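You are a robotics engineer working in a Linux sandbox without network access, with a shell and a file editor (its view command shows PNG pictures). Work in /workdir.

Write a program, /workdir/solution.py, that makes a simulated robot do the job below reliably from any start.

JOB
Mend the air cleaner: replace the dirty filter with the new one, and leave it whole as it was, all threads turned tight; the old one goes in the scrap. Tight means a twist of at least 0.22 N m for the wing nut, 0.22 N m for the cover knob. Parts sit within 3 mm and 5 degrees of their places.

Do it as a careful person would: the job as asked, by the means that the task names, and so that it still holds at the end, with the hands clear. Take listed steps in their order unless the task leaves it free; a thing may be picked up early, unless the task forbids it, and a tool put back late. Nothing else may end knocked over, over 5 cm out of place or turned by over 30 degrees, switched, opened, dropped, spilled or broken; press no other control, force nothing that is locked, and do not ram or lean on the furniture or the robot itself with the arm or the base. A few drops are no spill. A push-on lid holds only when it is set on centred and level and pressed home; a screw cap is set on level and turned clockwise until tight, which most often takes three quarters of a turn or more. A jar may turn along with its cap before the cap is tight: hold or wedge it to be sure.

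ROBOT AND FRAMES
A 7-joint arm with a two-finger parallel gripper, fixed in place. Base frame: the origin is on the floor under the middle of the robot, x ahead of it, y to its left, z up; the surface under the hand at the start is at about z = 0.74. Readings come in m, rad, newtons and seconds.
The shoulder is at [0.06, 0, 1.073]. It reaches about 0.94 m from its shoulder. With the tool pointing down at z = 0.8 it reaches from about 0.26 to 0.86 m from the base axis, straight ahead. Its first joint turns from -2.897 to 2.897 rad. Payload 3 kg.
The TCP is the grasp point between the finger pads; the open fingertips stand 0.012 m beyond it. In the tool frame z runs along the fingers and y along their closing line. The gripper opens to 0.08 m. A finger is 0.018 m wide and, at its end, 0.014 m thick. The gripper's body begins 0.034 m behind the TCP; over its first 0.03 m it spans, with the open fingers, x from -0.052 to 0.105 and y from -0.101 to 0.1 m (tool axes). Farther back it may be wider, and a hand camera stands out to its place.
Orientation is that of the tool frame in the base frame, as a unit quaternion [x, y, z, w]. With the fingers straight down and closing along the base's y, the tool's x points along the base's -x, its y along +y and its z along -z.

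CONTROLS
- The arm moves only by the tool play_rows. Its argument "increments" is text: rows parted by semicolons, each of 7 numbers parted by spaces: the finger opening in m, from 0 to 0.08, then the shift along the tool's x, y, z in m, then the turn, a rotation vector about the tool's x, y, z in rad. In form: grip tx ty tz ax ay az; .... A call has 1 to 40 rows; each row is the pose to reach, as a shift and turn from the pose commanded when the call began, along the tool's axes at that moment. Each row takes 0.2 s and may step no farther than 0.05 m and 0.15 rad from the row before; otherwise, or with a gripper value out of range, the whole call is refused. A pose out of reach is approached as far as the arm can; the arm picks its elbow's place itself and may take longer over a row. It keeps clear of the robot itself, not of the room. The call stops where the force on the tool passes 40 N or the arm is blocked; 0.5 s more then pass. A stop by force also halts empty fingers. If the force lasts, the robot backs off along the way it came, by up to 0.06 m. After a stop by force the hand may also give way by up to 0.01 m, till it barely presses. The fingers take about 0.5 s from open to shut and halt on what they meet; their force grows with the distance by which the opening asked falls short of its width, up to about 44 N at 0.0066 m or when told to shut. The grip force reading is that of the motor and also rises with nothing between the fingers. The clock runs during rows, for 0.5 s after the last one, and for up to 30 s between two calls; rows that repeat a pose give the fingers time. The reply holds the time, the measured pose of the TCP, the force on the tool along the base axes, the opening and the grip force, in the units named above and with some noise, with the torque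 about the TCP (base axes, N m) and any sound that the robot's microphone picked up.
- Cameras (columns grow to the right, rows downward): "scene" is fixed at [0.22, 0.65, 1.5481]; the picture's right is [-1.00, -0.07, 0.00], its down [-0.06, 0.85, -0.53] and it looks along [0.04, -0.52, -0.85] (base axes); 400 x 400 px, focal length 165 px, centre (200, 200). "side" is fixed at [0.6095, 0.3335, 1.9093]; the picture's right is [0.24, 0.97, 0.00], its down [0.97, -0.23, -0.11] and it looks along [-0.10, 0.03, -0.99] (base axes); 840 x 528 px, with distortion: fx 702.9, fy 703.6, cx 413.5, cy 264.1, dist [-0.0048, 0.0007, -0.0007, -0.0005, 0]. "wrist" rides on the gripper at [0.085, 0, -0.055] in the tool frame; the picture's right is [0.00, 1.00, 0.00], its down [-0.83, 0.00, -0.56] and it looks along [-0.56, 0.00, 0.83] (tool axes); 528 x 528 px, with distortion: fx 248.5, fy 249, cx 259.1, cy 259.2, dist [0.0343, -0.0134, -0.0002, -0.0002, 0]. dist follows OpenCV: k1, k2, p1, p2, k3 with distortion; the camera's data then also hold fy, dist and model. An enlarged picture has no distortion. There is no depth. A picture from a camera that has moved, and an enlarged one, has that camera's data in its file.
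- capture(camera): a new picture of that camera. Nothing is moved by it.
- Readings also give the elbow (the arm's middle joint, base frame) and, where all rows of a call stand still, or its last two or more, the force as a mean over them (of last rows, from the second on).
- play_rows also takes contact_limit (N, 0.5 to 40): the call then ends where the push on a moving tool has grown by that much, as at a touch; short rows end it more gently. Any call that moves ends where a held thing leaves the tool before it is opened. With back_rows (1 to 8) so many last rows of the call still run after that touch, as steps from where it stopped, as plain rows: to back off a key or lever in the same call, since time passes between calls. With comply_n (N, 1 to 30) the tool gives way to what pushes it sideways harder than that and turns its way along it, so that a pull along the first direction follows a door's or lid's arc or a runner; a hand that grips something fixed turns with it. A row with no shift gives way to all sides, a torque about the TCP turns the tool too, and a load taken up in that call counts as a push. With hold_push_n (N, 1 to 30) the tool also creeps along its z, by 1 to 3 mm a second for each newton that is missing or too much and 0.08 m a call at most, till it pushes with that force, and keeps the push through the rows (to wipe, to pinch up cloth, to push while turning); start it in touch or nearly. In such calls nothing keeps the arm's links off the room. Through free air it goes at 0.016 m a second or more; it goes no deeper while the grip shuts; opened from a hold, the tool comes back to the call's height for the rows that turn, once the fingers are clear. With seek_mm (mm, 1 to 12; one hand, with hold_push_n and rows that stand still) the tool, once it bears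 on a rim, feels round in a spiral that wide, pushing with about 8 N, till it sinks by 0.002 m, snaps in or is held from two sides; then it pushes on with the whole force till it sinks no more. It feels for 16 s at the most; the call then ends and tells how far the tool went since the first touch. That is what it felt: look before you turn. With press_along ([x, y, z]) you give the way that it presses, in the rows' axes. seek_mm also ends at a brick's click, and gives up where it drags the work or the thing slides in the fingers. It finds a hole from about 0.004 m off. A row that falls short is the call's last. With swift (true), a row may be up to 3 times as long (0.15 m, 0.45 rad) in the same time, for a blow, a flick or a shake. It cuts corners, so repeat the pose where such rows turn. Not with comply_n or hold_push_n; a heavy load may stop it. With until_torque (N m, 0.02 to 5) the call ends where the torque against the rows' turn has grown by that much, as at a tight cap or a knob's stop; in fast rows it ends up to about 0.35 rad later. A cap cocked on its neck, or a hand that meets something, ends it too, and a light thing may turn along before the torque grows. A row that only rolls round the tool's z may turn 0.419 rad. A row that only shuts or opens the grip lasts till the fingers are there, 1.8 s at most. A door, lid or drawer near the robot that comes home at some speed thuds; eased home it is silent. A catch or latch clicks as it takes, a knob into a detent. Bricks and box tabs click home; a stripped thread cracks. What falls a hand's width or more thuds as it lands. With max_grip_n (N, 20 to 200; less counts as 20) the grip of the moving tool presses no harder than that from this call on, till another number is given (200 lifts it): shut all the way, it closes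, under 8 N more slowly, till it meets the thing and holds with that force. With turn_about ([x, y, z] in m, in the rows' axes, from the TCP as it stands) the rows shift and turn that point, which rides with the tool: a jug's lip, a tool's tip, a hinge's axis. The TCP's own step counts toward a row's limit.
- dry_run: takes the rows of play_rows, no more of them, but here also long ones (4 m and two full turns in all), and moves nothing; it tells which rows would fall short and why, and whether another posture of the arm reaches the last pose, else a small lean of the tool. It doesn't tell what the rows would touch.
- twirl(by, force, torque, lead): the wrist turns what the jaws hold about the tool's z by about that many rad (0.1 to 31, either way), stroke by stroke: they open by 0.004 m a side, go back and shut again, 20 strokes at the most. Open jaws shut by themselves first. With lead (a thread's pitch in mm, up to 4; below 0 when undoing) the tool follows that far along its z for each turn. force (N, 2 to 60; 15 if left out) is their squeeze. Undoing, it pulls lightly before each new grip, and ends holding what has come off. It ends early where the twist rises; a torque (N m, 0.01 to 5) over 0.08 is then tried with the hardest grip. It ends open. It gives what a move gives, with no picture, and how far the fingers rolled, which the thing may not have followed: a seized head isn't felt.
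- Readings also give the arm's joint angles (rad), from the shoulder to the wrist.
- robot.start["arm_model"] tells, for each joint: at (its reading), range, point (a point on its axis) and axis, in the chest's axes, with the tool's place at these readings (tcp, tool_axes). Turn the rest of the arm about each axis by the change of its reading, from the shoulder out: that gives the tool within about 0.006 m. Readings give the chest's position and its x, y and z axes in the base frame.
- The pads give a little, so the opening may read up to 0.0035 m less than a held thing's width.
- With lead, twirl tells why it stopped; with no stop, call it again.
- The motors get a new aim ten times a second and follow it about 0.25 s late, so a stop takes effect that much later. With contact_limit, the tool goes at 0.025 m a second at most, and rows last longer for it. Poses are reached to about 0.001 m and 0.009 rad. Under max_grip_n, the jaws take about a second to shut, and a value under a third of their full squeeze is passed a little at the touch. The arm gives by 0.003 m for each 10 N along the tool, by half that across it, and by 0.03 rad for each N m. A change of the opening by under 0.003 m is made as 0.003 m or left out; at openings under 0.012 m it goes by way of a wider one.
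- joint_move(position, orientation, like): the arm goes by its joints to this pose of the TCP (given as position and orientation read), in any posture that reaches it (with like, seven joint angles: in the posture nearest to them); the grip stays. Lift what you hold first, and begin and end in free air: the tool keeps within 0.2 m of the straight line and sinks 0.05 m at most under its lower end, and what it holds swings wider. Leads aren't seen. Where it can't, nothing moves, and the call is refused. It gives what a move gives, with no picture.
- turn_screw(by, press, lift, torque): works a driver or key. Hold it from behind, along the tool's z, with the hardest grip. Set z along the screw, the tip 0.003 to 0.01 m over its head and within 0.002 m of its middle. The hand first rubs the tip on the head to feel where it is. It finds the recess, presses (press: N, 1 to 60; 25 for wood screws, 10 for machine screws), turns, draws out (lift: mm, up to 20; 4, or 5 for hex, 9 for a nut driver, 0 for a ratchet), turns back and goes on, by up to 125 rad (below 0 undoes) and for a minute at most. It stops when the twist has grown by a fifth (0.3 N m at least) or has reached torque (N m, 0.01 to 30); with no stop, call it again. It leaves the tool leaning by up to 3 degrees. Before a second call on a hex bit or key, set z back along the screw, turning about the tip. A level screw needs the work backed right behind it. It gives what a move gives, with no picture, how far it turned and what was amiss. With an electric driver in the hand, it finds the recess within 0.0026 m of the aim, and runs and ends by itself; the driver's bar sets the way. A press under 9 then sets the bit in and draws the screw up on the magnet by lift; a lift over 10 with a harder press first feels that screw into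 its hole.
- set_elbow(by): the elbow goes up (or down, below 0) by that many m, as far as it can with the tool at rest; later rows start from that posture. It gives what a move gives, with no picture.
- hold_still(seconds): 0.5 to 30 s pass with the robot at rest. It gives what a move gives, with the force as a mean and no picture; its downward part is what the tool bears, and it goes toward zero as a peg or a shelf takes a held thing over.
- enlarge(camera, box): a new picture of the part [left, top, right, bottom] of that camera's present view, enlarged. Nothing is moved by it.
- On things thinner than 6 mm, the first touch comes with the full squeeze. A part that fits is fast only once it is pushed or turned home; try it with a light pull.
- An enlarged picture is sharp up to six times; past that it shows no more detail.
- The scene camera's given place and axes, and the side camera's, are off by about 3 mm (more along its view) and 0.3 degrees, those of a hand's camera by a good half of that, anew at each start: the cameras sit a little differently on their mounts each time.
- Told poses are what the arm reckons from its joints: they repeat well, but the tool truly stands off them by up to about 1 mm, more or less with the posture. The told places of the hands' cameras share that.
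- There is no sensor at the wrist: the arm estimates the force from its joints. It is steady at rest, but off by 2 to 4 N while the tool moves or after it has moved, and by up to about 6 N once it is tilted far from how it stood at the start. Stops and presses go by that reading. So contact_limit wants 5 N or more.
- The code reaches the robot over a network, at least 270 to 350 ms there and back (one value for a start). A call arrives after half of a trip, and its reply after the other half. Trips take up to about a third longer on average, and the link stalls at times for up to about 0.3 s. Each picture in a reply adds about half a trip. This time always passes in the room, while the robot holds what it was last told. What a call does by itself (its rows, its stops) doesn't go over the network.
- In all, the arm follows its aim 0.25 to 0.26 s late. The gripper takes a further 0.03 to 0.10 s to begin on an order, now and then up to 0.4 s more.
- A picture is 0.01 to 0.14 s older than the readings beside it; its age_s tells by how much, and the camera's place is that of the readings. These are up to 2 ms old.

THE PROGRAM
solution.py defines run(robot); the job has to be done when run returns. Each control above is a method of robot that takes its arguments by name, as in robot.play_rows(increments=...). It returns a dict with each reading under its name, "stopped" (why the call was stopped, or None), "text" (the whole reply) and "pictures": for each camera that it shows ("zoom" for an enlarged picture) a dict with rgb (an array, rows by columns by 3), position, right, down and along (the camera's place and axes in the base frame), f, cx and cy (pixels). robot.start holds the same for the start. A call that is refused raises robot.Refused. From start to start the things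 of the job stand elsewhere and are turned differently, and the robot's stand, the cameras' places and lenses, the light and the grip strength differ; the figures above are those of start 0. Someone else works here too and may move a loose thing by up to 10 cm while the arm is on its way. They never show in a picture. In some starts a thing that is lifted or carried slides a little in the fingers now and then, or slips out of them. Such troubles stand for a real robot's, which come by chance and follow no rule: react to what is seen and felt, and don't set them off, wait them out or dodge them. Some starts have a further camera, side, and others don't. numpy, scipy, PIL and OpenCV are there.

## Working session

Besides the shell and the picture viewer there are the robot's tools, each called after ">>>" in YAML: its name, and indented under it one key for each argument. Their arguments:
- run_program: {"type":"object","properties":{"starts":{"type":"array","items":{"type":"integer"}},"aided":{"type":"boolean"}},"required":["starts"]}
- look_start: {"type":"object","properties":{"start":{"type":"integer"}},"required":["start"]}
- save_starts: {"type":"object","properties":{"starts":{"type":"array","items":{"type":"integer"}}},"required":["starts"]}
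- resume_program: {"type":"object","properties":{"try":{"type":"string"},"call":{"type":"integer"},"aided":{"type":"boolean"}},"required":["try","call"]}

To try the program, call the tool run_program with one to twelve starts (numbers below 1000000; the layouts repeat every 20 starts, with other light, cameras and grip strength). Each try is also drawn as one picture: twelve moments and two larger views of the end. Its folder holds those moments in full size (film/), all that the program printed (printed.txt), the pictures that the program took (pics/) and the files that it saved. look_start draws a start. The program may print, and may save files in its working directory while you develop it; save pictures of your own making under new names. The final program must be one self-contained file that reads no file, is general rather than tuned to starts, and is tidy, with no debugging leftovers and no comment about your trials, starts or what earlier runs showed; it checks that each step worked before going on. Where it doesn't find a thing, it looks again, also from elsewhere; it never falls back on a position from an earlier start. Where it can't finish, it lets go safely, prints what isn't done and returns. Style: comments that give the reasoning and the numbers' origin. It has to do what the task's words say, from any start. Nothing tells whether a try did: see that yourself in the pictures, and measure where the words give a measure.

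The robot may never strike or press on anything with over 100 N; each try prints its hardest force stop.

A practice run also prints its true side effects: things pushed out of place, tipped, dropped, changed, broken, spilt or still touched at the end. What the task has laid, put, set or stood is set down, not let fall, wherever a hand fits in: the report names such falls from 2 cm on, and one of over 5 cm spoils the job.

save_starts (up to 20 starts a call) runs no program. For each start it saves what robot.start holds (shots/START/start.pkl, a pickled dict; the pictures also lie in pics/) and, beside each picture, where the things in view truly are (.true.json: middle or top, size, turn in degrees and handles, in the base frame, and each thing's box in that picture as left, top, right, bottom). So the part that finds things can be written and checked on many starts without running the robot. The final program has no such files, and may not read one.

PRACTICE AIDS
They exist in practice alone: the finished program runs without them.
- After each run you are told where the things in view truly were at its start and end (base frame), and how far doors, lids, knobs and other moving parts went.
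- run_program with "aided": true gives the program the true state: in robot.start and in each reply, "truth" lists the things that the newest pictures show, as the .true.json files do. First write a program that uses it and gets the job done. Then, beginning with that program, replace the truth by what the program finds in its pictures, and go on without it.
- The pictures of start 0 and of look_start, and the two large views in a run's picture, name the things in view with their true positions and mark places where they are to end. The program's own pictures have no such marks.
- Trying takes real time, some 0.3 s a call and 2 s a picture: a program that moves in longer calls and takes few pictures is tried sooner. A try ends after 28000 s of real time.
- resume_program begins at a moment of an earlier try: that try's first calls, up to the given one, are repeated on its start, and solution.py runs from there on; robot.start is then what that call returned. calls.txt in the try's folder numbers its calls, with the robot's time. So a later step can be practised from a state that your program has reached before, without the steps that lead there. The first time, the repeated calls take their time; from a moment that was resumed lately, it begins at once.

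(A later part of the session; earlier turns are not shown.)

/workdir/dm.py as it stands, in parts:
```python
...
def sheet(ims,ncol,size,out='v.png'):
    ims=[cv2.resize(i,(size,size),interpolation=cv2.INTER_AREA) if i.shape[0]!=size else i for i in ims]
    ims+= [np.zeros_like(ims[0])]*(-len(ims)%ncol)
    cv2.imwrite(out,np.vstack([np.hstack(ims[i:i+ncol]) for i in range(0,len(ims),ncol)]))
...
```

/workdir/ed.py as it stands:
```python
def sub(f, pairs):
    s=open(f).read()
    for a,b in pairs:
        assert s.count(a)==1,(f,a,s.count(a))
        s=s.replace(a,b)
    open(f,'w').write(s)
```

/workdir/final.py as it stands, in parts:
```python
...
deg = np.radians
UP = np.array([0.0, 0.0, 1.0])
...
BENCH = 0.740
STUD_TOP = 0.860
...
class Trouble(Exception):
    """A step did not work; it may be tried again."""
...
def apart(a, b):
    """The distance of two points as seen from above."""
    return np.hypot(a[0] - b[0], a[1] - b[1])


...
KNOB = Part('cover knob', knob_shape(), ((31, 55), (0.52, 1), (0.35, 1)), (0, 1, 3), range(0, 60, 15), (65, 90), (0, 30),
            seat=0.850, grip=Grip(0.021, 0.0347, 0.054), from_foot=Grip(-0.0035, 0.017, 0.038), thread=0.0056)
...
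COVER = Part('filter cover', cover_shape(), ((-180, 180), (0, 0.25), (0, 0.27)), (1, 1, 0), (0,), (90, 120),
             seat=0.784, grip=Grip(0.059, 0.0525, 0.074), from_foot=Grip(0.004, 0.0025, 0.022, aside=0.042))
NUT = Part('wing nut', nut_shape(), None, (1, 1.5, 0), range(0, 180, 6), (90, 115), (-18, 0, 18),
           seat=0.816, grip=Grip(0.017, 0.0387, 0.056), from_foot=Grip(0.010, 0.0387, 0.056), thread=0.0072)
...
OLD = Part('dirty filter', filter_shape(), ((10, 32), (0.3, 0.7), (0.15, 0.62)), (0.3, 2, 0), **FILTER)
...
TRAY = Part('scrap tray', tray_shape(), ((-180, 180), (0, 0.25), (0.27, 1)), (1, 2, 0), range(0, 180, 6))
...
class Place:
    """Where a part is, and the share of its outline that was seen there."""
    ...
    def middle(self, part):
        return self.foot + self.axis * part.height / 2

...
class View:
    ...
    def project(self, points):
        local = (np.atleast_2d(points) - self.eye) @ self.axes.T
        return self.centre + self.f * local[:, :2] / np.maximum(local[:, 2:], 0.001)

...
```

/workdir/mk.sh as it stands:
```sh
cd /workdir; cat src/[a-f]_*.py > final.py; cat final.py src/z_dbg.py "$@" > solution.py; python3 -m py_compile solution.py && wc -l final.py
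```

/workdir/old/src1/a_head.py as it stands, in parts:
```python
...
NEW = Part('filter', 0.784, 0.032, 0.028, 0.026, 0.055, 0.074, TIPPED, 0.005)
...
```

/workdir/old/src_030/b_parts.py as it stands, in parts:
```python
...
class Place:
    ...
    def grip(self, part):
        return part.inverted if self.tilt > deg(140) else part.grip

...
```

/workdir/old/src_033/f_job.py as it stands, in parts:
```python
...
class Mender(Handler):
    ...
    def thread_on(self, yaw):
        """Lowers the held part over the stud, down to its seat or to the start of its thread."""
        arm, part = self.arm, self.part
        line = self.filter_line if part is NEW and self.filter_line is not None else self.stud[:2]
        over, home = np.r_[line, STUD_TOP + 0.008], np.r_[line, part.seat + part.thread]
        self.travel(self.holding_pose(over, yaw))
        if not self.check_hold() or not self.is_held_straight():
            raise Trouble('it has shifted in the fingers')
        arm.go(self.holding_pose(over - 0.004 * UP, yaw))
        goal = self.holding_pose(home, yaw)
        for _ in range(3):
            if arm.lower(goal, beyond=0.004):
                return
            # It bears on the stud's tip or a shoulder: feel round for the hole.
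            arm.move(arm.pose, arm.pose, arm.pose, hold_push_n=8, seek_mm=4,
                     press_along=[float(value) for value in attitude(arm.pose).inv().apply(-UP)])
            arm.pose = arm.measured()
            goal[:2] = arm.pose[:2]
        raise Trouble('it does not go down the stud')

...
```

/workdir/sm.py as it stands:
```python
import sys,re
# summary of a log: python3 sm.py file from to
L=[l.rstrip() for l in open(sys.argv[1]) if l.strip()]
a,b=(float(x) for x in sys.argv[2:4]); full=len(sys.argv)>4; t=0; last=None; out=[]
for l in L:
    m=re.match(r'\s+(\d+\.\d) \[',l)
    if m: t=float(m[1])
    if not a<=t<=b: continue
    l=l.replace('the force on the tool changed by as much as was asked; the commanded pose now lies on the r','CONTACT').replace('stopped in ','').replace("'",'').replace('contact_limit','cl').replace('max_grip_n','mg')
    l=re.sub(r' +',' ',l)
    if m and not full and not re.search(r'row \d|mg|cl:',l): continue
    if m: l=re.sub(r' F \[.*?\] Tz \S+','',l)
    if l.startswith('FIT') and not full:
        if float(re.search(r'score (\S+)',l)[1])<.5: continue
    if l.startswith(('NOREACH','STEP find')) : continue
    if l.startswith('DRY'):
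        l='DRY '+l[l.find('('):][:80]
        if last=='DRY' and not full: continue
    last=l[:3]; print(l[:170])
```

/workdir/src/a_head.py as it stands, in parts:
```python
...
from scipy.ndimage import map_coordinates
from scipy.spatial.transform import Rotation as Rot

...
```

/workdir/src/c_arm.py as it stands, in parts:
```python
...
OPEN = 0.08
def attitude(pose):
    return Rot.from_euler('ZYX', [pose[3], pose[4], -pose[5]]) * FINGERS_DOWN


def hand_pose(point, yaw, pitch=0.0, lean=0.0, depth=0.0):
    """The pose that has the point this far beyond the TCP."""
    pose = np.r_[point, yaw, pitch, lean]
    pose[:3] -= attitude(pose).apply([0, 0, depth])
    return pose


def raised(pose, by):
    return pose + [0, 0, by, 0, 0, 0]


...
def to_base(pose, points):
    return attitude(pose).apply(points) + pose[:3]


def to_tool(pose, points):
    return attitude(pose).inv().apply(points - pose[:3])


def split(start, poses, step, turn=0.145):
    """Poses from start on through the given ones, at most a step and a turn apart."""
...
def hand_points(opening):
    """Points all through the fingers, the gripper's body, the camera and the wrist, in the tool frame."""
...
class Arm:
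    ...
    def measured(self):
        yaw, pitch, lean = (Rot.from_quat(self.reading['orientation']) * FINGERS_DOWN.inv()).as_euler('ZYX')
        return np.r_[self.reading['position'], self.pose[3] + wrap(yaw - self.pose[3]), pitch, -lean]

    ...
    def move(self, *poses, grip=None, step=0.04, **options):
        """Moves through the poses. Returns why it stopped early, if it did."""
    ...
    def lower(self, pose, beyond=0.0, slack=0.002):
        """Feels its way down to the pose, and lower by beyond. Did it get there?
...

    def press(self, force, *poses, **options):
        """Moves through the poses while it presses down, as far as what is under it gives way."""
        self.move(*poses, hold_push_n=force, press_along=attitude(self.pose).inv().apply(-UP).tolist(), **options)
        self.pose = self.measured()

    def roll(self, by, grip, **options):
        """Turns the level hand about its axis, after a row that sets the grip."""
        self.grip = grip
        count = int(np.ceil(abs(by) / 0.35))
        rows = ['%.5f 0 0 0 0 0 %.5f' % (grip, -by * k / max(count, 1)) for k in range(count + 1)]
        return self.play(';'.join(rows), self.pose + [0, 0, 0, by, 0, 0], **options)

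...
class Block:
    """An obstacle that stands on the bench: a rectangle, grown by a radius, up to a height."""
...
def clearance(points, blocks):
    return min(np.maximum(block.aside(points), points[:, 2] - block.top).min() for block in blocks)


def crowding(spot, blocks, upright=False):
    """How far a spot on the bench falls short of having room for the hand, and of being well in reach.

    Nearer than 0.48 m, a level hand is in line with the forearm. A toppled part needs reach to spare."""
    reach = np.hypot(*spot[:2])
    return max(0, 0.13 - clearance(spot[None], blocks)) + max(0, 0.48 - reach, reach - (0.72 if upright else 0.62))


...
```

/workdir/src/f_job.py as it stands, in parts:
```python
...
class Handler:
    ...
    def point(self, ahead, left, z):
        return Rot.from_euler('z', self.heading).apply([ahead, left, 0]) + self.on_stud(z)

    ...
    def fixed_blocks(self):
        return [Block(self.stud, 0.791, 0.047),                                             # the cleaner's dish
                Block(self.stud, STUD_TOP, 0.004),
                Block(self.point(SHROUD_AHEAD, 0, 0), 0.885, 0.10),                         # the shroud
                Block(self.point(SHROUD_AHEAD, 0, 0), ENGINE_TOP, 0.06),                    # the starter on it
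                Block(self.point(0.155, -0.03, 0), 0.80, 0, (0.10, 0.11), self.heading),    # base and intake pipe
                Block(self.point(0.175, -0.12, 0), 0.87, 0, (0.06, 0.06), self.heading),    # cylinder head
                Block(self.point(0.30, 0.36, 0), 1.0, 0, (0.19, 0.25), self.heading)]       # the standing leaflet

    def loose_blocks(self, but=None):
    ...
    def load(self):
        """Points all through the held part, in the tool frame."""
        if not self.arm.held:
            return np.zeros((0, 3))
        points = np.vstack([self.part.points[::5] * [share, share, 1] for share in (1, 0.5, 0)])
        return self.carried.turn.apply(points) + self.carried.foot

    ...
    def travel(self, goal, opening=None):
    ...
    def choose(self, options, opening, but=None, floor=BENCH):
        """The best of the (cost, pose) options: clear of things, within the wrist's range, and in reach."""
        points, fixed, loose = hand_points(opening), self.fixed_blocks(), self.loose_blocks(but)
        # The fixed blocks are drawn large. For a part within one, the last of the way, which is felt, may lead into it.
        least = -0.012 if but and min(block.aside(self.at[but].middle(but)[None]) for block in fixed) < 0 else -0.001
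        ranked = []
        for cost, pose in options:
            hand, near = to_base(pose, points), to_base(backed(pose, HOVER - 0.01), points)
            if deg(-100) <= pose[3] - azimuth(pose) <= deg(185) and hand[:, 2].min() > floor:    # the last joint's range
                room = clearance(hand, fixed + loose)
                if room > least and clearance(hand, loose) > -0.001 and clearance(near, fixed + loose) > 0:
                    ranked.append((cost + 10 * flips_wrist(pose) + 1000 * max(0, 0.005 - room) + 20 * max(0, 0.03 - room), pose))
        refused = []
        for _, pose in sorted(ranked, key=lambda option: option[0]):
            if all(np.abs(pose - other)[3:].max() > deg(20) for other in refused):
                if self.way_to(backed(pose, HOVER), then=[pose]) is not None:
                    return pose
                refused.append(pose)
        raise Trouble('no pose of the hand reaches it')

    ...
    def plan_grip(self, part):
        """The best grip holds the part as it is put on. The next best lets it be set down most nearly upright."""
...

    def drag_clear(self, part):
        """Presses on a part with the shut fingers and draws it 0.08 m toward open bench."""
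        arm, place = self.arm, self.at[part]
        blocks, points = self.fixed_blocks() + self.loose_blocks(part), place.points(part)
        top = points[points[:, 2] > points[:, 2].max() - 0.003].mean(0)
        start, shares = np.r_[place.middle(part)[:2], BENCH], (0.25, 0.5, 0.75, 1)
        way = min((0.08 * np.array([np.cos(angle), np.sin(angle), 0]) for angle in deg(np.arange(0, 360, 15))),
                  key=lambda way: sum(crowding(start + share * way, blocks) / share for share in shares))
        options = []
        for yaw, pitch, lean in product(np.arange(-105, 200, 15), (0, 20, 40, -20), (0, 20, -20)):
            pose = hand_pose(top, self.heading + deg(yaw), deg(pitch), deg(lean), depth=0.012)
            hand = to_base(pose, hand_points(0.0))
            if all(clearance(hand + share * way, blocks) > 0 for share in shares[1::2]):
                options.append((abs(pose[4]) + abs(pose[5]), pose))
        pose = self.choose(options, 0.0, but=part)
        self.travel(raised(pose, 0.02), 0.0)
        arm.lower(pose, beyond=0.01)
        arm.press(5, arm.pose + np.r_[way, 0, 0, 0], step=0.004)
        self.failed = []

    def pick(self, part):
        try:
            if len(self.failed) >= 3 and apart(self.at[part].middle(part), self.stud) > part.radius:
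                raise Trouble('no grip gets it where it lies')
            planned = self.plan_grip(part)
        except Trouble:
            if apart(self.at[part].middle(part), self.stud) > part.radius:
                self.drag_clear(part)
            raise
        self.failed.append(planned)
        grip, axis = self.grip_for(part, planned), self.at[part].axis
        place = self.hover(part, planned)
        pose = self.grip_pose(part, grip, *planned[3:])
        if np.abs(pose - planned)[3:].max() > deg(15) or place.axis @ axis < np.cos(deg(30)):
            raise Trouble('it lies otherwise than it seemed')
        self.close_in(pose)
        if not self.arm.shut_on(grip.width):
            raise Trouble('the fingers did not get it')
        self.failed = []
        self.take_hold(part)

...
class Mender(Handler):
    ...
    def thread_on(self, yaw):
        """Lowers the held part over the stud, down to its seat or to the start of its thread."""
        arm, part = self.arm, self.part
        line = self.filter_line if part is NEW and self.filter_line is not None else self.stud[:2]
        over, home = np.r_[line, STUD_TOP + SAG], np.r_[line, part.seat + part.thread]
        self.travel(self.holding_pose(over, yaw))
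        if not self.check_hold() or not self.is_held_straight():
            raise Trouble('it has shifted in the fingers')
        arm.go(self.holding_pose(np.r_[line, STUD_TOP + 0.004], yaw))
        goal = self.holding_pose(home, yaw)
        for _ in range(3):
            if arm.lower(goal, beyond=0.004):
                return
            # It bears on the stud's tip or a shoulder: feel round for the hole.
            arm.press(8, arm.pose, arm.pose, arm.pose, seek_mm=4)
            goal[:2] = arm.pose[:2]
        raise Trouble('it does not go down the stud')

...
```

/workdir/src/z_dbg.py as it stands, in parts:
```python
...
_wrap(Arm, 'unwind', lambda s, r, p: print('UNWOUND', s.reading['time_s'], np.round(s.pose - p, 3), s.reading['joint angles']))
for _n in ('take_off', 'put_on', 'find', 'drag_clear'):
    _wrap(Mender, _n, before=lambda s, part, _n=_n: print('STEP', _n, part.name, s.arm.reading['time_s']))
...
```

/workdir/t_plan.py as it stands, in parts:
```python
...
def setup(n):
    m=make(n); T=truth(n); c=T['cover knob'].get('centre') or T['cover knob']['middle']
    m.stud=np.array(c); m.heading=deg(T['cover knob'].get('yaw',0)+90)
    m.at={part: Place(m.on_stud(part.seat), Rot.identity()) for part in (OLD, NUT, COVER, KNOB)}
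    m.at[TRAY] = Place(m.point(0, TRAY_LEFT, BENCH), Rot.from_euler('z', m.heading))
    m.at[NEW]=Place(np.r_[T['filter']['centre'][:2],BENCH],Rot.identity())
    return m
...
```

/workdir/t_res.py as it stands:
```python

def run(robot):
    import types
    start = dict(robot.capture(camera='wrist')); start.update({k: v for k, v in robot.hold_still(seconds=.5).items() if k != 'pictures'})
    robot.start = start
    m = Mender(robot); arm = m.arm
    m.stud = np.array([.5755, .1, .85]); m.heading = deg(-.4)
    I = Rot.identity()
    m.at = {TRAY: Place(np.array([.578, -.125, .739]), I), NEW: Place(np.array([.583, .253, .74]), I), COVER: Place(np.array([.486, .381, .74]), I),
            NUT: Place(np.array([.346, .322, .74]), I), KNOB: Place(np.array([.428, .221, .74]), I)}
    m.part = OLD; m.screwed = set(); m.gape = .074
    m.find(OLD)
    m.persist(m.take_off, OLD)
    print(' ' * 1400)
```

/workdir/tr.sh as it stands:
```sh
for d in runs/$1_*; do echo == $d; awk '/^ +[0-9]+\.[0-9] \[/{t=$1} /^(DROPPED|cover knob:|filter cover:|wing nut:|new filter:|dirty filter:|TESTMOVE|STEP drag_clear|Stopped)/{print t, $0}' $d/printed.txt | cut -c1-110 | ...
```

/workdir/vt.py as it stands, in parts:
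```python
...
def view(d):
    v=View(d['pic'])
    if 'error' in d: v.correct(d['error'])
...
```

```bash
cd /workdir && python3 sm.py runs/035_start62/printed.txt 440 580 full | grep -v "^FIT.*score 0.[0-4]" | cut -c1-210 | head -90
```

```text
 444.2 [0.3449 0.102 1.0504] [-0.5 0.1 0. ] -> [0.3448, 0.1017, 1.0505] g 0.08 0.0 q [16 12 65 9]
 445.4 [0.3449 0.102 1.08 ] [-0.5 0.1 0. ] -> [0.3449, 0.102, 1.0802] g 0.08 0.1 q [15 12 70 10]
UNWOUND 446.4 [ 0.001 -0. 0. -0.001 0.002 0. ] [0.054, -0.836, 0.255, 2.749, 0.201, 1.22, 0.166]
 449.3 [0.3455 0.1016 1.02 ] [-0.4 0. 0. ] -> [0.3448, 0.1018, 1.0198] g 0.08 0.0 q [16 13 59 9]
FIT 4 dirty filter 24 score 0.58 [0.5927 0.0249 0.7783] tilt 126.8 ERR [ 4.2 -2.9 -0.2] truetilt 40 yaw 0
FIT 4 dirty filter 518 score 0.81 [0.6154 0.0242 0.7536] tilt 39.8 ERR [ 4.2 -1.5 -3.1] truetilt 40 yaw 0
STEP take_off dirty filter 449.3
 455.0 [0.3452 0.1017 1.0499] [-0.4 0. 0. ] -> [0.3447, 0.1013, 1.0496] g 0.08 0.0 q [16 13 65 9]
 456.2 [0.3452 0.1017 1.08 ] [-0.4 0. 0. ] -> [0.3446, 0.1014, 1.0794] g 0.08 0.0 q [15 12 70 9]
UNWOUND 457.2 [ 0. -0. -0. -0.001 0.002 0. ] [0.044, -0.84, 0.264, 2.752, 0.209, 1.22, 0.157]
 460.2 [0.3455 0.1016 1.02 ] [-0.4 0. 0. ] -> [0.3457, 0.102, 1.0209] g 0.08 0.0 q [17 14 59 9]
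FIT 6 dirty filter 1 score 0.81 [0.6159 0.0239 0.7532] tilt 39.7 ERR [ 4.7 -1.8 -3.5] truetilt 40 yaw 0
FIT 7 scrap tray 30 score 0.76 [ 0.5786 -0.1268 0.7368] tilt 0.7 ERR [ 3.5 -1.9 -3.2] truetilt 0 yaw 1
STEP drag_clear dirty filter 460.2
CHOSE [0.612 0.019 0.805] [ 0. -20. -20.] room 0.002
 467.7 [0.6124 0.0193 0.8245] [ -0.4 -20. -20. ] -> [0.6131, 0.0199, 0.8258] g 0.0 25.3 q [ 5 73 18 -69]
 469.6 [0.6124 0.0193 0.7945] [ -0.4 -20. -20. ] {cl: 5} -> [0.6126, 0.0197, 0.8124] g 0.0 25.7 q [ 6 75 17 -72] row 5: CONTACTo
 470.9 [0.6124 0.0193 0.7945] [ -0.4 -20. -20. ] {cl: 5} -> [0.6126, 0.0197, 0.8123] g 0.0 25.5 q [ 6 75 17 -72] row 2: CONTACTo
 475.7 [ 0.5433 -0.0206 0.8123] [ -0.4 -20.1 -20. ] {hold_push_n: 5} -> [0.5438, -0.0198, 0.788] g 0.0 25.3 q [ 7 89 18 -91]
dirty filter: no pose of the hand reaches it
 477.2 [ 0.5438 -0.0198 0.788 ] [ -0.3 -20.3 -20.1] -> [0.5437, -0.0199, 0.7879] g 0.0742 0.0 q [ 7 89 18 -91]
 478.2 [ 0.534 -0.03 0.8144] [ -0.3 -20.3 -20.1] -> [0.5333, -0.0306, 0.8142] g 0.0742 0.1 q [ 6 83 19 -86]
 480.6 [ 0.534 -0.03 1.08 ] [ -0.3 -20.3 -20.1] -> [0.5347, -0.0298, 1.0801] g 0.0742 0.1 q [ 2 35 45 -35]
UNWOUND 482.7 [-0. 0. 0. -0.001 -0.002 -0. ] [0.042, -0.843, 0.265, 2.752, 0.211, 1.218, 0.157]
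 485.9 [0.3455 0.1016 1.02 ] [-0.4 0. 0. ] -> [0.3449, 0.102, 1.0205] g 0.08 0.0 q [17 14 59 9]
FIT 9 scrap tray 30 score 0.78 [ 0.5822 -0.1426 0.7411] tilt 1.6 ERR [1.2 2. 1.1] truetilt 0 yaw 1
FIT 10 dirty filter 1 score 0.81 [0.6095 0.0222 0.7507] tilt 31.8 ERR [ 4.1 -1. -3.2] truetilt 32 yaw 0
STEP take_off dirty filter 485.9
 488.9 [0.3453 0.1017 1.0502] [-0.4 0. -0. ] -> [0.3454, 0.1016, 1.0503] g 0.08 0.1 q [16 13 65 9]
 490.0 [0.3453 0.1017 1.08 ] [-0.4 0. -0. ] -> [0.3452, 0.1015, 1.0802] g 0.08 0.0 q [15 12 70 9]
UNWOUND 491.1 [-0. -0. -0. 0.001 0. -0.002] [0.049, -0.841, 0.26, 2.752, 0.208, 1.218, 0.159]
 494.0 [0.3455 0.1016 1.02 ] [-0.4 0. 0. ] -> [0.3457, 0.1017, 1.0207] g 0.08 0.1 q [17 14 59 9]
FIT 12 dirty filter 1 score 0.81 [0.6096 0.0222 0.7505] tilt 31.8 ERR [ 4.1 -1. -3.4] truetilt 32 yaw 0
FIT 13 scrap tray 30 score 0.79 [ 0.5814 -0.1421 0.7418] tilt 1.8 ERR [0.3 2.5 1.8] truetilt 0 yaw 1
STEP drag_clear dirty filter 494.0
CHOSE [0.611 0.023 0.802] [ 0. -20. 0.] room 0.001
 501.5 [0.6112 0.0229 0.8219] [ -0.4 -20. 0. ] -> [0.6113, 0.0214, 0.8219] g 0.0 25.8 q [ -1 -26 -1 25]
 503.0 [0.6112 0.0229 0.7919] [ -0.4 -20. 0. ] {cl: 5} -> [0.6116, 0.0217, 0.818] g 0.0 25.0 q [ -1 -26 -2 25] row 3: CONTACTo
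 504.4 [0.6112 0.0229 0.7919] [ -0.4 -20. 0. ] {cl: 5} -> [0.6122, 0.0225, 0.817] g 0.0 25.2 q [ -2 -26 -2 25] row 2: CONTACTo
 506.3 [ 0.542 -0.0176 0.817 ] [ -0.4 -20. 0.1] {hold_push_n: 5} -> [0.6053, 0.0167, 0.8185] g 0.0 0.0 q [ -4 -24 -1 27] row 6: the force on the tool passed its limit at 
dirty filter: no pose of the hand reaches it
 507.8 [0.6053 0.0167 0.8185] [ -4.4 -18.8 0.3] -> [0.6061, 0.0167, 0.8185] g 0.0734 0.0 q [ -3 -24 -1 27]
 508.9 [0.5957 0.0176 0.8469] [ -4.4 -18.8 0.3] -> [0.6034, 0.0183, 0.8245] g 0.0734 0.0 q [ -3 -24 0 27] row 1: the force on the tool passed its limit at 40 N (the readi
 511.2 [0.6034 0.0183 1.08 ] [ -3.9 -18.7 0.2] -> [0.6027, 0.0177, 1.0806] g 0.0734 0.0 q [12 0 37 6]
UNWOUND 513.3 [-0.001 -0. 0. -0.001 0. -0. ] [0.023, -0.845, 0.284, 2.751, 0.223, 1.225, 0.145]
 516.4 [0.3455 0.1016 1.02 ] [-0.4 0. 0. ] -> [0.3457, 0.1021, 1.0203] g 0.08 0.0 q [18 15 60 8]
FIT 15 scrap tray 30 score 0.79 [ 0.5808 -0.1417 0.7423] tilt 1.9 ERR [-0.2 2.8 2.3] truetilt 0 yaw 1
FIT 16 dirty filter 1 score 0.81 [0.6094 0.0221 0.7506] tilt 31.8 ERR [ 4. -1.1 -3.3] truetilt 32 yaw 0
STEP take_off dirty filter 516.4
 519.5 [0.3456 0.1018 1.0501] [-0.4 0.1 0. ] -> [0.3463, 0.1012, 1.0497] g 0.08 0.0 q [17 14 65 8]
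 520.6 [0.3456 0.1018 1.08 ] [-0.4 0.1 0. ] -> [0.3456, 0.1015, 1.0801] g 0.08 0.1 q [16 12 70 8]
UNWOUND 521.6 [ 0. -0. 0. -0.001 0.004 0. ] [0.028, -0.84, 0.278, 2.749, 0.22, 1.223, 0.148]
 524.5 [0.3455 0.1016 1.02 ] [-0.4 0. 0. ] -> [0.3457, 0.1012, 1.02] g 0.08 0.0 q [18 14 59 8]
FIT 18 dirty filter 1 score 0.80 [0.6095 0.0218 0.7505] tilt 31.8 ERR [ 4. -1.4 -3.4] truetilt 32 yaw 0
FIT 19 scrap tray 30 score 0.80 [ 0.581 -0.1423 0.7418] tilt 2.1 ERR [-0.3 2.3 1.8] truetilt 0 yaw 2
STEP drag_clear dirty filter 524.5
CHOSE [0.611 0.023 0.802] [ 0. -20. 0.] room 0.001
 532.1 [0.6111 0.0225 0.8219] [ -0.4 -20. 0. ] -> [0.6114, 0.0226, 0.8227] g 0.0 28.2 q [ -1 -27 -2 26]
 533.6 [0.6111 0.0225 0.7919] [ -0.4 -20. 0. ] {cl: 5} -> [0.6122, 0.0237, 0.8175] g 0.0 28.3 q [ -1 -27 -2 26] row 3: CONTACTo
 535.1 [0.6111 0.0225 0.7919] [ -0.4 -20. 0. ] {cl: 5} -> [0.612, 0.0233, 0.817] g 0.0 28.2 q [ -1 -27 -2 26] row 3: CONTACTo
 536.9 [ 0.5419 -0.0174 0.817 ] [ -0.5 -20. 0. ] {hold_push_n: 5} -> [0.6057, 0.0173, 0.8183] g 0.0 0.0 q [ -3 -25 -1 28] row 6: the force on the tool passed its limit at
dirty filter: no pose of the hand reaches it
 538.4 [0.6057 0.0173 0.8183] [ -4.5 -18.9 0.1] -> [0.6064, 0.0188, 0.8177] g 0.0734 0.0 q [ -2 -25 -1 27]
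 539.4 [0.596 0.0181 0.8467] [ -4.5 -18.9 0.1] -> [0.5962, 0.019, 0.8459] g 0.0734 0.0 q [ 1 -24 1 26]
 541.5 [0.596 0.0181 1.08 ] [ -4.5 -18.9 0.1] -> [0.5947, 0.0187, 1.0797] g 0.0734 0.0 q [14 2 36 4]
UNWOUND 543.6 [ 0. 0. -0.001 0.001 -0.006 -0. ] [0.009, -0.852, 0.297, 2.754, 0.236, 1.22, 0.133]
 546.7 [0.3455 0.1016 1.02 ] [-0.4 0. 0. ] -> [0.3449, 0.1014, 1.0207] g 0.0795 0.0 q [19 15 60 7]
FIT 21 scrap tray 30 score 0.79 [ 0.5812 -0.1423 0.7418] tilt 1.8 ERR [0.1 2.3 1.8] truetilt 0 yaw 1
FIT 22 dirty filter 1 score 0.82 [0.6091 0.0221 0.7505] tilt 31.7 ERR [ 3.7 -1.2 -3.4] truetilt 32 yaw 0
STEP take_off dirty filter 546.7
 549.8 [0.3453 0.1015 1.0503] [-0.4 0.1 -0.1] -> [0.345, 0.1012, 1.0502] g 0.0795 0.1 q [17 14 65 8]
 550.8 [0.3453 0.1015 1.08 ] [-0.4 0.1 -0.1] -> [0.3449, 0.1014, 1.08] g 0.0795 0.0 q [16 13 70 8]
UNWOUND 551.9 [-0. -0. 0. 0.001 0.006 -0.004] [0.016, -0.845, 0.286, 2.749, 0.23, 1.23, 0.134]
 554.8 [0.3455 0.1016 1.02 ] [-0.4 0. 0. ] -> [0.3462, 0.1014, 1.0193] g 0.0795 0.1 q [19 15 59 8]
FIT 24 scrap tray 30 score 0.81 [ 0.5815 -0.1424 0.7414] tilt 2.0 ERR [0.2 2.2 1.4] truetilt 0 yaw 2
CHOSE [0.593 0.022 0.777] [134. 25. 23.] room -0.001
 565.5 [0.568 0.0224 0.8144] [133.6 25. 22.9] -> [0.5694, 0.0219, 0.8147] g 0.0734 0.0 q [-118 -127 33 -47]
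FIT 25 dirty filter 1 score 0.78 [0.6069 0.0248 0.7523] tilt 32.7 ERR [ 1.2 1.9 -1.8] truetilt 32 yaw 0
 567.2 [0.5709 0.0256 0.8076] [133.6 25. 22.7] -> [0.5713, 0.0248, 0.8083] g 0.0734 0.2 q [-118 -128 34 -46]
 569.9 [0.5901 0.0251 0.7783] [133.6 25. 22.7] {cl: 5} -> [0.5898, 0.0254, 0.7787] g 0.0734 0.1 q [-122 -131 35 -47]
 571.6 [0.5901 0.0251 0.7783] [133.6 25. 22.7] {mg: 200} -> [0.5899, 0.0253, 0.779] g 0.0551 37.9 q [-122 -131 35 -47]
FIT 26 dirty filter 7 score 0.76 [0.608 0.0259 0.7546] tilt 34.4 ERR [ 0.9 1.1 -1.2] truetilt 34 yaw 0
INHAND [-0.1 -1.3 30.1] [-0.3 0.7]
CHOSE [ 0.581 -0.143 0.774] [149. -0. 0.] room 0.012
```

```bash
cd /workdir && cat > t_y.py <<'EOF'
from vt import *
stud=np.array([.5755,.1,0]); h=deg(-.4); R=Rot.from_euler('z',h)
def P(a): return R.apply(np.array(a,float))+stud
ims=[]
U,Z,r=.060,.768,.009
for f in ('runs/034_start62/d032_dirty-filter.pkl','runs/034_start62/d036_dirty-filter.pkl','runs/034_start62/d042_dirty-filter.pkl','runs/034_start62/d031_dirty-filter.pkl','runs/034_start62/d027_dirty-filter.pkl','runs/035_start62/d025_dirty-filter.pkl'):
    d=pickle.load(open(f,'rb')); v=view(d); im=v.rgb[:,:,::-1].copy()
    def dots(pts,c):
        for u in v.project(P(pts)): cv2.circle(im,(int(np.clip(u[0],-9999,9999)),int(np.clip(u[1],-9999,9999))),2,c,-1)
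    dots([[U,y,Z] for y in np.arange(-.11,0,.004)],(0,0,255))
    dots([[x,-.115,Z] for x in np.arange(.06,.14,.004)],(0,0,255))
    a=np.linspace(0,6.28,80)
    dots(np.c_[.047*np.cos(a),.047*np.sin(a),a*0+.791],(0,255,0))
    dots(np.c_[.175+.095*np.cos(a),.095*np.sin(a),a*0+.79],(255,0,255))
    dots([[x,y,.78] for x in np.arange(.04,.071,.005) for y in (-.015,.015)]+[[.07,y,.78] for y in np.arange(-.015,.016,.005)],(0,255,255))
    ims.append(im)
sheet(ims,3,450)
EOF
python3 t_y.py
```

```text
(no output)
```

View /workdir/v.png

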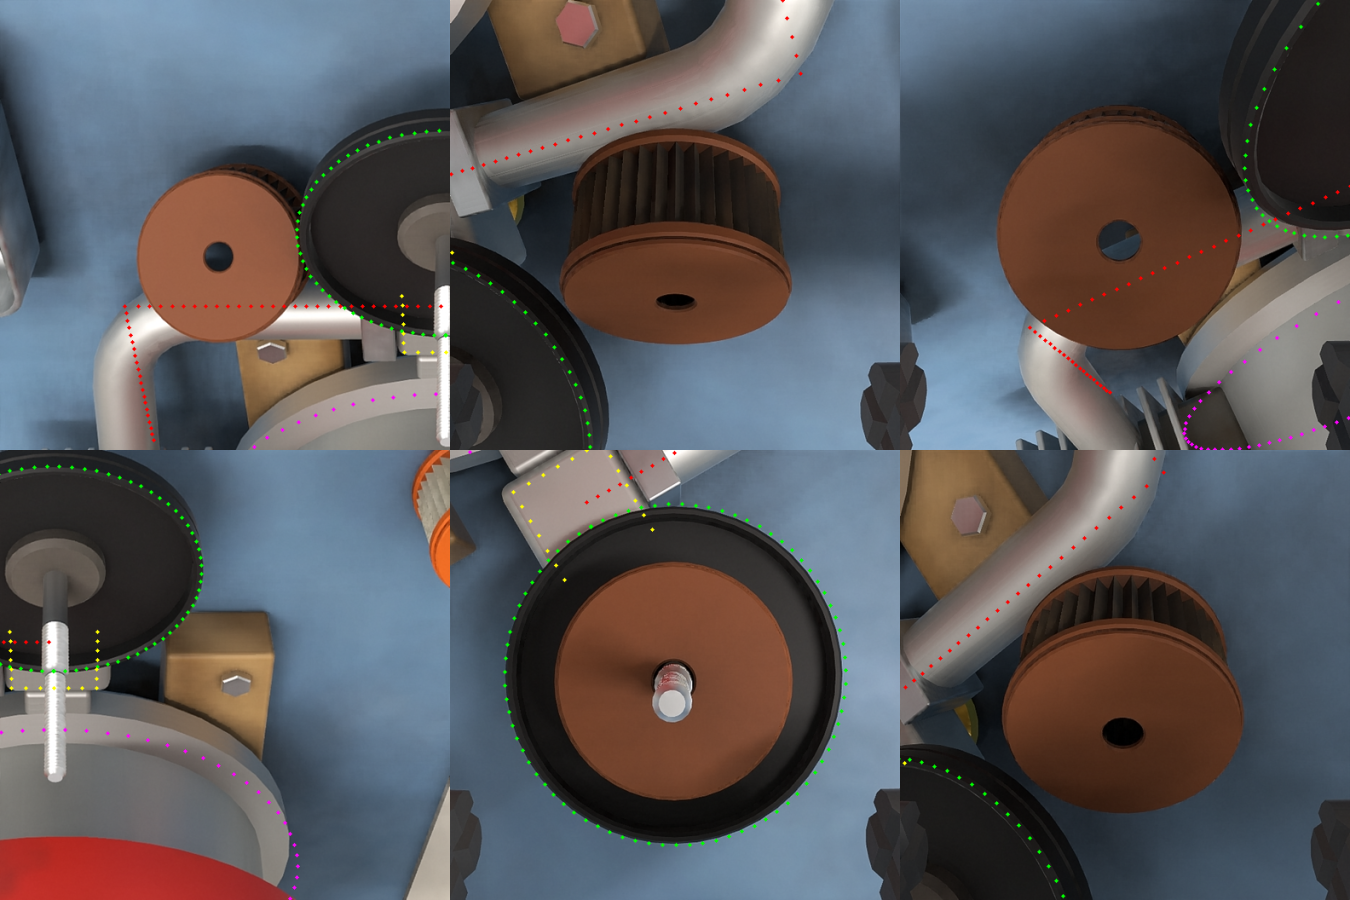

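```bash
cd /workdir && cat t_cover.py; cat > t_y.py <<'EOF'
from vt import *
stud=np.array([.6,0,.85])
for part,pose in ((OLD,hand_pose([.6,0,.81],deg(150),deg(35),0,.005)),(NUT,hand_pose([.6,0,.833],0)),(COVER,hand_pose([.6,0,.843],0)),(KNOB,hand_pose([.6,0,.871],0))):
    h=to_base(pose,hand_points(part.grip.gape))
    print(part.name,clearance(h,[Block(stud,.86,.011)]),clearance(h,[Block(stud,.791,.047)]), to_tool(pose,np.array([[.6,0,.86]])))
EOF
python3 t_y.py
```

```text
exec(open('t_plan.py').read().split("if __name__")[0])
from multiprocessing import Pool
from collections import Counter
def reach(p):
    z=attitude(p).apply(UP); w=p[:3]-.207*z-[.06,0,1.073]; a=w@z; b=np.linalg.norm(w-a*z)
    return np.hypot(a,b-.088)<.712
def settle(part,pl):
    t=np.degrees(pl.tilt); d=azimuth(pl.axis)
    t={COVER:0 if t<50 else 119 if t<140 else 180, KNOB:0 if t<27 else 56 if t<75 else 90 if t<130 else 180}.get(part,0 if t<45 else 90 if t<135 else 180)
    return resting(part,np.r_[pl.middle(part)[:2],BENCH],Rot.from_euler('ZY',[d,deg(t)]))
def case(k):
    rng=np.random.default_rng(k); n=k%20; m=setup(n); part={'c':COVER,'f':NEW,'k':KNOB}[sys.argv[1]]
    m.way_to=lambda g,then=(): [] if all(map(reach,[g,*then])) else None
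    for q in {COVER:[KNOB],NEW:[KNOB,COVER,NUT],KNOB:[]}[part]:
        p=hand_pose(m.on_stud(q.seat+q.grip.height),m.heading); grab(m,q,p); put(m,m.park)
    m.at.pop(part)
    if part is NEW: m.at.pop(OLD)
    while 1:
        a,l=rng.uniform(-.22,.02),rng.uniform(-.2,.2); tilt=rng.choice({COVER:[119,119,180],NEW:[90,90,180],KNOB:[56,90,180]}[part])
        pl=resting(part,m.point(a,l,BENCH),Rot.from_euler('ZY',[rng.uniform(0,6.28),deg(tilt)]))
        if clearance(pl.points(part),m.blocks())>.003: break
    m.at[part]=pl; L=['%d (%.2f %.2f) r%.2f t%d d%.0f'%(n,a,l,np.hypot(*pl.foot[:2]),tilt,np.degrees(wrap(azimuth(pl.axis)-azimuth(pl.foot))))]
    for i in range(6):
        try:
            try: p=m.plan_grip(part)
            except Trouble:
                keep=m.at; m.at={q:v for q,v in keep.items() if q in(part,TRAY) or m.is_on_stud(q)}
                p=m.plan_grip(part); L.append('ROOM')
            L.append('F'*int(flips_wrist(p))+'%s%.0f'%('foot' if m.grip_for(part,p) is part.from_foot else '',np.degrees(p[4]))); grab(m,part,p)
            if m.is_held_straight(): return i,' '.join(L)
            h=put(m,m.park); L.append('F'*int(flips_wrist(h))+'>%.0f(%.0f)'%(np.degrees(h[4]),np.degrees(m.at[part].tilt))); m.at[part]=settle(part,m.at[part])
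        except Trouble as e: return 'nopose%d'%i,' '.join(L)
    return 'loop',' '.join(L)
with Pool(8) as P: Rs=P.map(case,range(int(sys.argv[2])))
print(Counter(r[0] for r in Rs),'flips',sum('F' in r[1] for r in Rs),'room',sum('ROOM' in r[1] for r in Rs))
for r in Rs:
    if isinstance(r[0],str) or r[0]>3: print(*r)
dirty filter -0.002757698636701389 0.008103747762817637 [[ 0.02867882 -0.         -0.0359576 ]]
wing nut 0.007000000000000006 0.029999999999999916 [[ 0.     0.    -0.027]]
filter cover 0.017000000000000015 0.039999999999999925 [[ 0.     0.    -0.017]]
cover knob 0.016 0.06799999999999995 [[0.    0.    0.011]]
```

```bash
cd /workdir && python3 - <<'EOF'
from ed import sub
s=open('src/f_job.py').read()
a=s.index('    def drag_clear(self, part):'); b=s.index('        self.failed.append(planned)')
s=s[:a]+'''    def pushing_poses(self, part, way):
        """(cost, pose) options that have the shut fingers behind the part's upper side, and can follow the way."""
        points, blocks = self.at[part].points(part), self.fixed_blocks() + self.loose_blocks(part)
        top, ahead = points[:, 2].max(), way / np.linalg.norm(way)
        for depth, yaw, pitch, lean in product((0.03, 0.016), range(-105, 200, 30), (0, 20, 40, -20), (0, 20, -20)):
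            low = max(top - depth, BENCH + 0.003)
            upper = points[points[:, 2] > low - 0.003]
            pose = np.r_[upper.mean(0), self.heading + deg(yaw), deg(pitch), deg(lean)]
            pose[2] += low - to_base(pose, hand_points(0.0))[:, 2].min()
            hand = to_base(pose, hand_points(0.0))
            back = (hand[hand[:, 2] < top + 0.003] @ ahead).max() - (upper @ ahead).min() + 0.004
            if back < 0.07 and all(clearance(hand - back * ahead + share * way, blocks) > 0 for share in (0.3, 0.6, 1)):
                yield abs(pose[4]) + abs(pose[5]) - 30 * depth, pose - np.r_[back * ahead, 0, 0, 0]

    def push_clear(self, part):
        """Pushes a part that cannot be gripped where it lies 0.11 m toward open bench, and not into other things."""
        blocks, start = self.fixed_blocks() + self.loose_blocks(part), np.r_[self.at[part].middle(part)[:2], BENCH]
        room = min(clearance(start[None], blocks), part.radius) - 0.004
        ways = [way for way in Rot.from_euler('z', deg(np.arange(0, 360, 20))[:, None]).apply([0.11, 0, 0])
                if clearance(np.linspace(start, start + way, 8), blocks) > room]
        for way in sorted(ways, key=lambda way: crowding(start + way, blocks)):
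            try:
                pose = self.choose(self.pushing_poses(part, way), 0.0, but=part)
            except Trouble:
                continue
            self.travel(raised(pose, 0.035), 0.0)
            self.arm.lower(pose)
            self.arm.move(self.arm.pose + np.r_[way, 0, 0, 0], step=0.004, contact_limit=10)
            self.arm.move(raised(self.arm.pose, 0.035))
            break
        self.failed = []

    def pick(self, part):
        movable = apart(self.at[part].middle(part), self.stud) > part.radius     # not caught on the stud
        try:
            if movable and len(self.failed) >= 3:
                raise Trouble('no grip gets it where it lies')
            planned = self.plan_grip(part)
        except Trouble:
            if movable:
                self.push_clear(part)
            raise
'''+s[b:]
open('src/f_job.py','w').write(s)
sub('src/f_job.py',[
("Block(self.stud, STUD_TOP, 0.004),\n","Block(self.stud, STUD_TOP, 0.012),      # the stud, too thick to pass between the hand's points\n"),
("self.point(0.155, -0.03, 0), 0.80, 0,","self.point(0.155, -0.03, 0), 0.78, 0,"),
('''            arm.press(8, arm.pose, arm.pose, arm.pose, seek_mm=4)
''','''            arm.move(arm.pose, arm.pose, arm.pose, hold_push_n=8, seek_mm=4,
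                     press_along=attitude(arm.pose).inv().apply(-UP).tolist())
            arm.pose = arm.measured()
'''),
("least = -0.012 if","least = -0.013 if"),
])
s=open('src/c_arm.py').read()
a=s.index('    def press(self'); b=s.index('    def roll(self')
open('src/c_arm.py','w').write(s[:a]+s[b:])
sub('src/z_dbg.py', [("'drag_clear'", "'push_clear'")])
EOF
sed -i 's/STEP drag_clear/STEP push_clear/' tr.sh; sh mk.sh t_res.py; cat t_plan.py | head -50
```

```text
1521 final.py
import pickle,time,sys
exec(open('final.py').read())
np.set_printoptions(suppress=True,linewidth=200)
class R:
    class Refused(Exception): pass
    def __init__(s,n): s.start=pickle.load(open('shots/%d/start.pkl'%n,'rb'))
    def dry_run(s,**k): return {'text':'every row is in reach'}
import json
def make(n):
    m=Mender(R(n)); T=json.load(open('shots/%d/pics/000_scene.true.json'%n)) if 0 else None
    return m
import glob
def truth(n):
    out={}
    for f in glob.glob('shots/%d/**/*.true.json'%n,recursive=True):
        d=json.load(open(f)); d=d['things'] if isinstance(d,dict) else d
        for t in d: out[t['name']]=t
    return out
def setup(n):
    m=make(n); T=truth(n); c=T['cover knob'].get('centre') or T['cover knob']['middle']
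    m.stud=np.array(c); m.heading=deg(T['cover knob'].get('yaw',0)+90)
    m.at={part: Place(m.on_stud(part.seat), Rot.identity()) for part in (OLD, NUT, COVER, KNOB)}
    m.at[TRAY] = Place(m.point(0, TRAY_LEFT, BENCH), Rot.from_euler('z', m.heading))
    m.at[NEW]=Place(np.r_[T['filter']['centre'][:2],BENCH],Rot.identity())
    return m
def room(m,pose,part): h=to_base(pose,hand_points(part.grip.gape)); return '%.3f/%.3f'%(clearance(h,m.fixed_blocks()),clearance(h,m.loose_blocks(part)))
def grab(m,part,pose):
    pl=m.at.pop(part); m.part=part; m.carried=Place(to_tool(pose,pl.foot),attitude(pose).inv()*pl.turn); m.arm.pose=pose; m.arm.held=.03; m.gape=m.grip_for.__func__(type('x',(),{'at':{part:pl}}),part,pose).gape
class Done(Exception): pass
def put(m,f):
    def tr(pose,*a): m.arm.pose=raised(pose,-.02); raise Done
    m.travel=tr
    try: f()
    except Done: pass
    m.shunned=[]; h=m.arm.pose; m.arm.held=None
    m.at[m.part]=Place(to_base(h,m.carried.foot),attitude(h)*m.carried.turn); return h
if __name__=='__main__':
  for n in range(20):
    m=setup(n); L=['%2d r%.2f'%(n,np.hypot(*m.stud[:2]))]
    for part in (KNOB,COVER,NUT,OLD):
        p=m.plan_grip(part); L.append('|'+room(m,p,part)); grab(m,part,p)
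        h=put(m,m.park if part is not OLD else lambda:m.set_down(np.r_[m.at[TRAY].foot[:2],TRAY_FLOOR]))
        L.append('r%.2f %s'%(np.hypot(*h[:2]),np.round(np.degrees([h[3]-m.heading,h[4]])).astype(int)))
    for part in (NEW,NUT,COVER,KNOB):
        p=m.plan_grip(part); L.append('|%s r%.2f %.3f'%(np.round(np.degrees([p[3]-m.heading,p[4]])).astype(int),np.hypot(*p[:2]),clearance(to_base(p,hand_points(.06)),m.fixed_blocks()+m.loose_blocks(part)))); m.at[part]=Place(m.on_stud(part.seat), Rot.identity())
    print(' '.join(L).replace('0.','.'))
```

>>> resume_program:
  try: "034_start62"
  call: 191
  aided: true

```text
start 62: the program crashed; ended at 660 s after 225 calls; force stops 0; side effects: none; picture: runs/036_start62/film.png
truly, at the start (base frame, m): filter middle [0.583, 0.253, 0.756], turned -9.0 degrees; filter cover middle [0.575, 0.1, 0.817], turned -90.0 degrees; cover knob middle [0.575, 0.1, 0.862], turned -90.0 degrees; scrap top [0.575, -0.125, 0.744], turned -90.0 degrees
truly, at the end (base frame, m): filter middle [0.583, 0.253, 0.756], turned -9.0 degrees; filter cover middle [0.486, 0.381, 0.773], turned -90.0 degrees; wing nut middle [0.346, 0.322, 0.749], turned -94.0 degrees; cover knob middle [0.428, 0.221, 0.752], turned 155.0 degrees; dirty filter middle [0.601, 0.025, 0.769], turned -124.0 degrees; scrap top [0.575, -0.125, 0.744], turned -90.0 degrees; scrap tray middle [0.575, -0.125, 0.755], turned -90.0 degrees
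] truetilt 40 yaw 0
FIT 62 scrap tray 30 score 0.72 [ 0.5813 -0.128   0.7347] tilt 0.8 ERR [ 6.1 -3.1 -5.3] truetilt 0 yaw 1
STEP push_clear dirty filter 640.3
dirty filter: no pose of the hand reaches it
    643.8 [0.3452 0.1018 1.02  ] [-0.4  0.  -0. ]  -> [0.3447, 0.102, 1.02] F [-1.4, 0.9, -0.3] Tz -0.16 g 0.0739 0.1 q [17 14 59  9]  
STEP find dirty filter 643.8
    644.8 [0.3452 0.1017 1.05  ] [-0.4  0.  -0. ]  -> [0.3455, 0.1015, 1.0504] F [-2.1, 1.6, -1.3] Tz -0.11 g 0.0739 0.1 q [16 12 65  9]  
    645.8 [0.3452 0.1017 1.08  ] [-0.4  0.  -0. ]  -> [0.3455, 0.1015, 1.08] F [-0.9, 0.6, -0.8] Tz -0.01 g 0.0739 0.1 q [14 12 70  9]  
UNWOUND 646.9 [-0.    -0.     0.    -0.001  0.    -0.002] [0.054, -0.838, 0.253, 2.752, 0.202, 1.218, 0.164]
    650.0 [0.3455 0.1016 1.02  ] [-0.4  0.   0. ]  -> [0.3457, 0.1008, 1.0202] F [-0.9, 1.1, 0.2] Tz -0.06 g 0.08 0.1 q [16 13 59  9]  
FIT 64 scrap tray 30 score 0.77 [ 0.5795 -0.1275  0.7359] tilt 0.6 ERR [ 4.4 -2.7 -4.1] truetilt 0 yaw 1
FIT 65 dirty filter 1 score 0.82 [0.6158 0.024  0.7531] tilt 39.7 ERR [ 4.6 -1.8 -3.6] truetilt 40 yaw 0
STEP take_off dirty filter 650.0
STEP find scrap tray 650.0
    653.3 [0.3456 0.1013 1.0501] [-0.4  0.  -0. ]  -> [0.3456, 0.1014, 1.0502] F [-0.9, 1.1, -0.7] Tz -0.13 g 0.08 0.1 q [16 13 65  9]  
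    654.3 [0.3456 0.1013 1.08  ] [-0.4  0.  -0. ]  -> [0.3454, 0.1014, 1.0798] F [-0.8, 0.9, -0.2] Tz -0.16 g 0.08 0.1 q [15 12 70  9]  
UNWOUND 655.4 [-0.    -0.    -0.    -0.001  0.    -0.002] [0.045, -0.841, 0.262, 2.752, 0.209, 1.22, 0.159]
    658.3 [0.3455 0.1016 1.02  ] [-0.4  0.   0. ]  -> [0.3457, 0.1017, 1.0206] F [-1.2, 1.5, 0.8] Tz -0.02 g 0.08 0.1 q [17 14 59  9]  
FIT 67 dirty filter 1 score 0.81 [0.616  0.0243 0.7533] tilt 39.8 ERR [ 4.8 -1.5 -3.4] truetilt 40 yaw 0
FIT 68 scrap tray 30 score 0.77 [ 0.5807 -0.1277  0.7355] tilt 0.8 ERR [ 5.5 -2.8 -4.5] truetilt 0 yaw 1
STEP push_clear dirty filter 658.3
dirty filter: no pose of the hand reaches it
Traceback (most recent call last):
  File "solution.py", line 1603, in run
    m.persist(m.take_off, OLD)
    ~~~~~~~~~^^^^^^^^^^^^^^^^^
  File "solution.py", line 1488, in persist
    raise GiveUp('the %s gave trouble again and again' % part.name)
<run_path>.GiveUp: the dirty filter gave trouble again and again
```

```bash
cd /workdir && python3 - <<'EOF'
from ed import sub
s=open('src/f_job.py').read()
a=s.index('    def pushing_poses(self'); b=s.index('    def push_clear(self')
s=s[:a]+'''    def pushing_poses(self, part, way):
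        """(cost, pose) options that have one of the open fingers behind the part's upper side, and can follow the way."""
        points, blocks = self.at[part].points(part), self.fixed_blocks() + self.loose_blocks(part)
        top, ahead, hand = points[:, 2].max(), way / np.linalg.norm(way), hand_points(OPEN)
        for depth, side in product((0.03, 0.016), (-1, 1)):
            low = max(top - depth, BENCH + 0.003)
            upper = points[points[:, 2] > low - 0.003]
            edges, tip = ConvexHull(upper[:, :2]).equations, hand[(hand[:, 2] > -0.001) & (hand[:, 1] * side > 0)]
            for yaw, pitch, lean in product(range(-105, 200, 20), (0, 20, 40, -20), (0, 20, -20)):
                pose = np.r_[0, 0, 0, self.heading + deg(yaw), deg(pitch), deg(lean)]
                corners = to_base(pose, tip)
                pose[:3] = upper.mean(0) - corners.mean(0)
                pose[2] = low - corners[:, 2].min()
                pose[:3] -= ahead * ((to_base(pose, tip) @ ahead).max() - (upper @ ahead).min() + 0.006)
                body = to_base(pose, hand)
                beside = body[body[:, 2] < top + 0.003, :2] @ edges[:, :2].T + edges[:, 2]
                if beside.max(1).min() > 0.003 and all(clearance(body + share * way, blocks) > 0 for share in (0.2, 0.5, 1)):
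                    yield abs(pose[4]) + abs(pose[5]) - 30 * depth, pose

'''+s[b:]
open('src/f_job.py','w').write(s)
sub('src/f_job.py',[("self.pushing_poses(part, way), 0.0, but=part)","self.pushing_poses(part, way), OPEN, but=part)"),
("self.travel(raised(pose, 0.035), 0.0)","self.travel(raised(pose, 0.035), OPEN)"),
])
sub('src/a_head.py',[("from scipy.spatial.transform","from scipy.spatial import ConvexHull\nfrom scipy.spatial.transform")])
EOF
sh mk.sh t_res.py
cat > t_y.py <<'EOF'
exec(open('t_plan.py').read().split("if __name__")[0])
m=setup(2); print(m.stud,m.heading)
m.at={TRAY:m.at[TRAY],NEW:m.at[NEW]}
d=pickle.load(open('runs/034_start62/d032_dirty-filter.pkl','rb')); m.at[OLD]=Place(d['foot'],Rot.from_quat(d['quat']))
for p in ([0.5892,0.0229,0.7921,157.1,15,17.8],[0.5893, 0.021, 0.7931,-22.8,-15,-17.8],[0.6116,0.0217,.818,-.4,-20,0]):
    p=np.r_[p[:3],deg(p[3:])]; print(to_tool(p,np.array([[.5755,.1,.86]])), [round(clearance(to_base(p,hand_points(.074)),[b]),4) for b in m.fixed_blocks()])
part=OLD; self=m
blocks, start = self.fixed_blocks() + self.loose_blocks(part), np.r_[self.at[part].middle(part)[:2], BENCH]
room = min(clearance(start[None], blocks), part.radius) - 0.004
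for a,way in zip(np.arange(0,360,20),Rot.from_euler('z', deg(np.arange(0, 360, 20))[:, None]).apply([0.11, 0, 0])):
    c=clearance(np.linspace(start, start + way, 8), blocks)
    if c>room:
        t=time.time(); o=list(m.pushing_poses(part,way))
        try: p=m.choose(o,OPEN,but=part); p=np.r_[np.round(p[:3],3),np.round(np.degrees(p[3:]))]
        except Trouble: p=None
        print(a,round(c,3),round(crowding(start+way,blocks),3),len(o),p,'%.1fs'%(time.time()-t))
EOF
python3 t_y.py
```

```text
1527 final.py
[0.575 0.1   0.862] 0.0
[[-0.02359558 -0.08596932 -0.05286808]] [np.float64(-0.0013), np.float64(-0.0058), np.float64(0.0071), np.float64(0.0471), np.float64(0.017), np.float64(0.0149), np.float64(0.124)]
[[ 0.02454383  0.08743205 -0.05157798]] [np.float64(-0.0003), np.float64(-0.0065), np.float64(0.0073), np.float64(0.0473), np.float64(0.0176), np.float64(0.0549), np.float64(0.1257)]
[[ 0.0200709   0.07804607 -0.05200068]] [np.float64(0.0126), np.float64(-0.0061), np.float64(0.0082), np.float64(0.0482), np.float64(0.0236), np.float64(0.0452), np.float64(0.0992)]
180 0.024 0.068 17 [  0.589   0.028   0.785 -85.     40.    -20.   ] 0.4s
200 0.024 0.093 15 [  0.648  -0.013   0.795  15.    -20.      0.   ] 0.4s
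```

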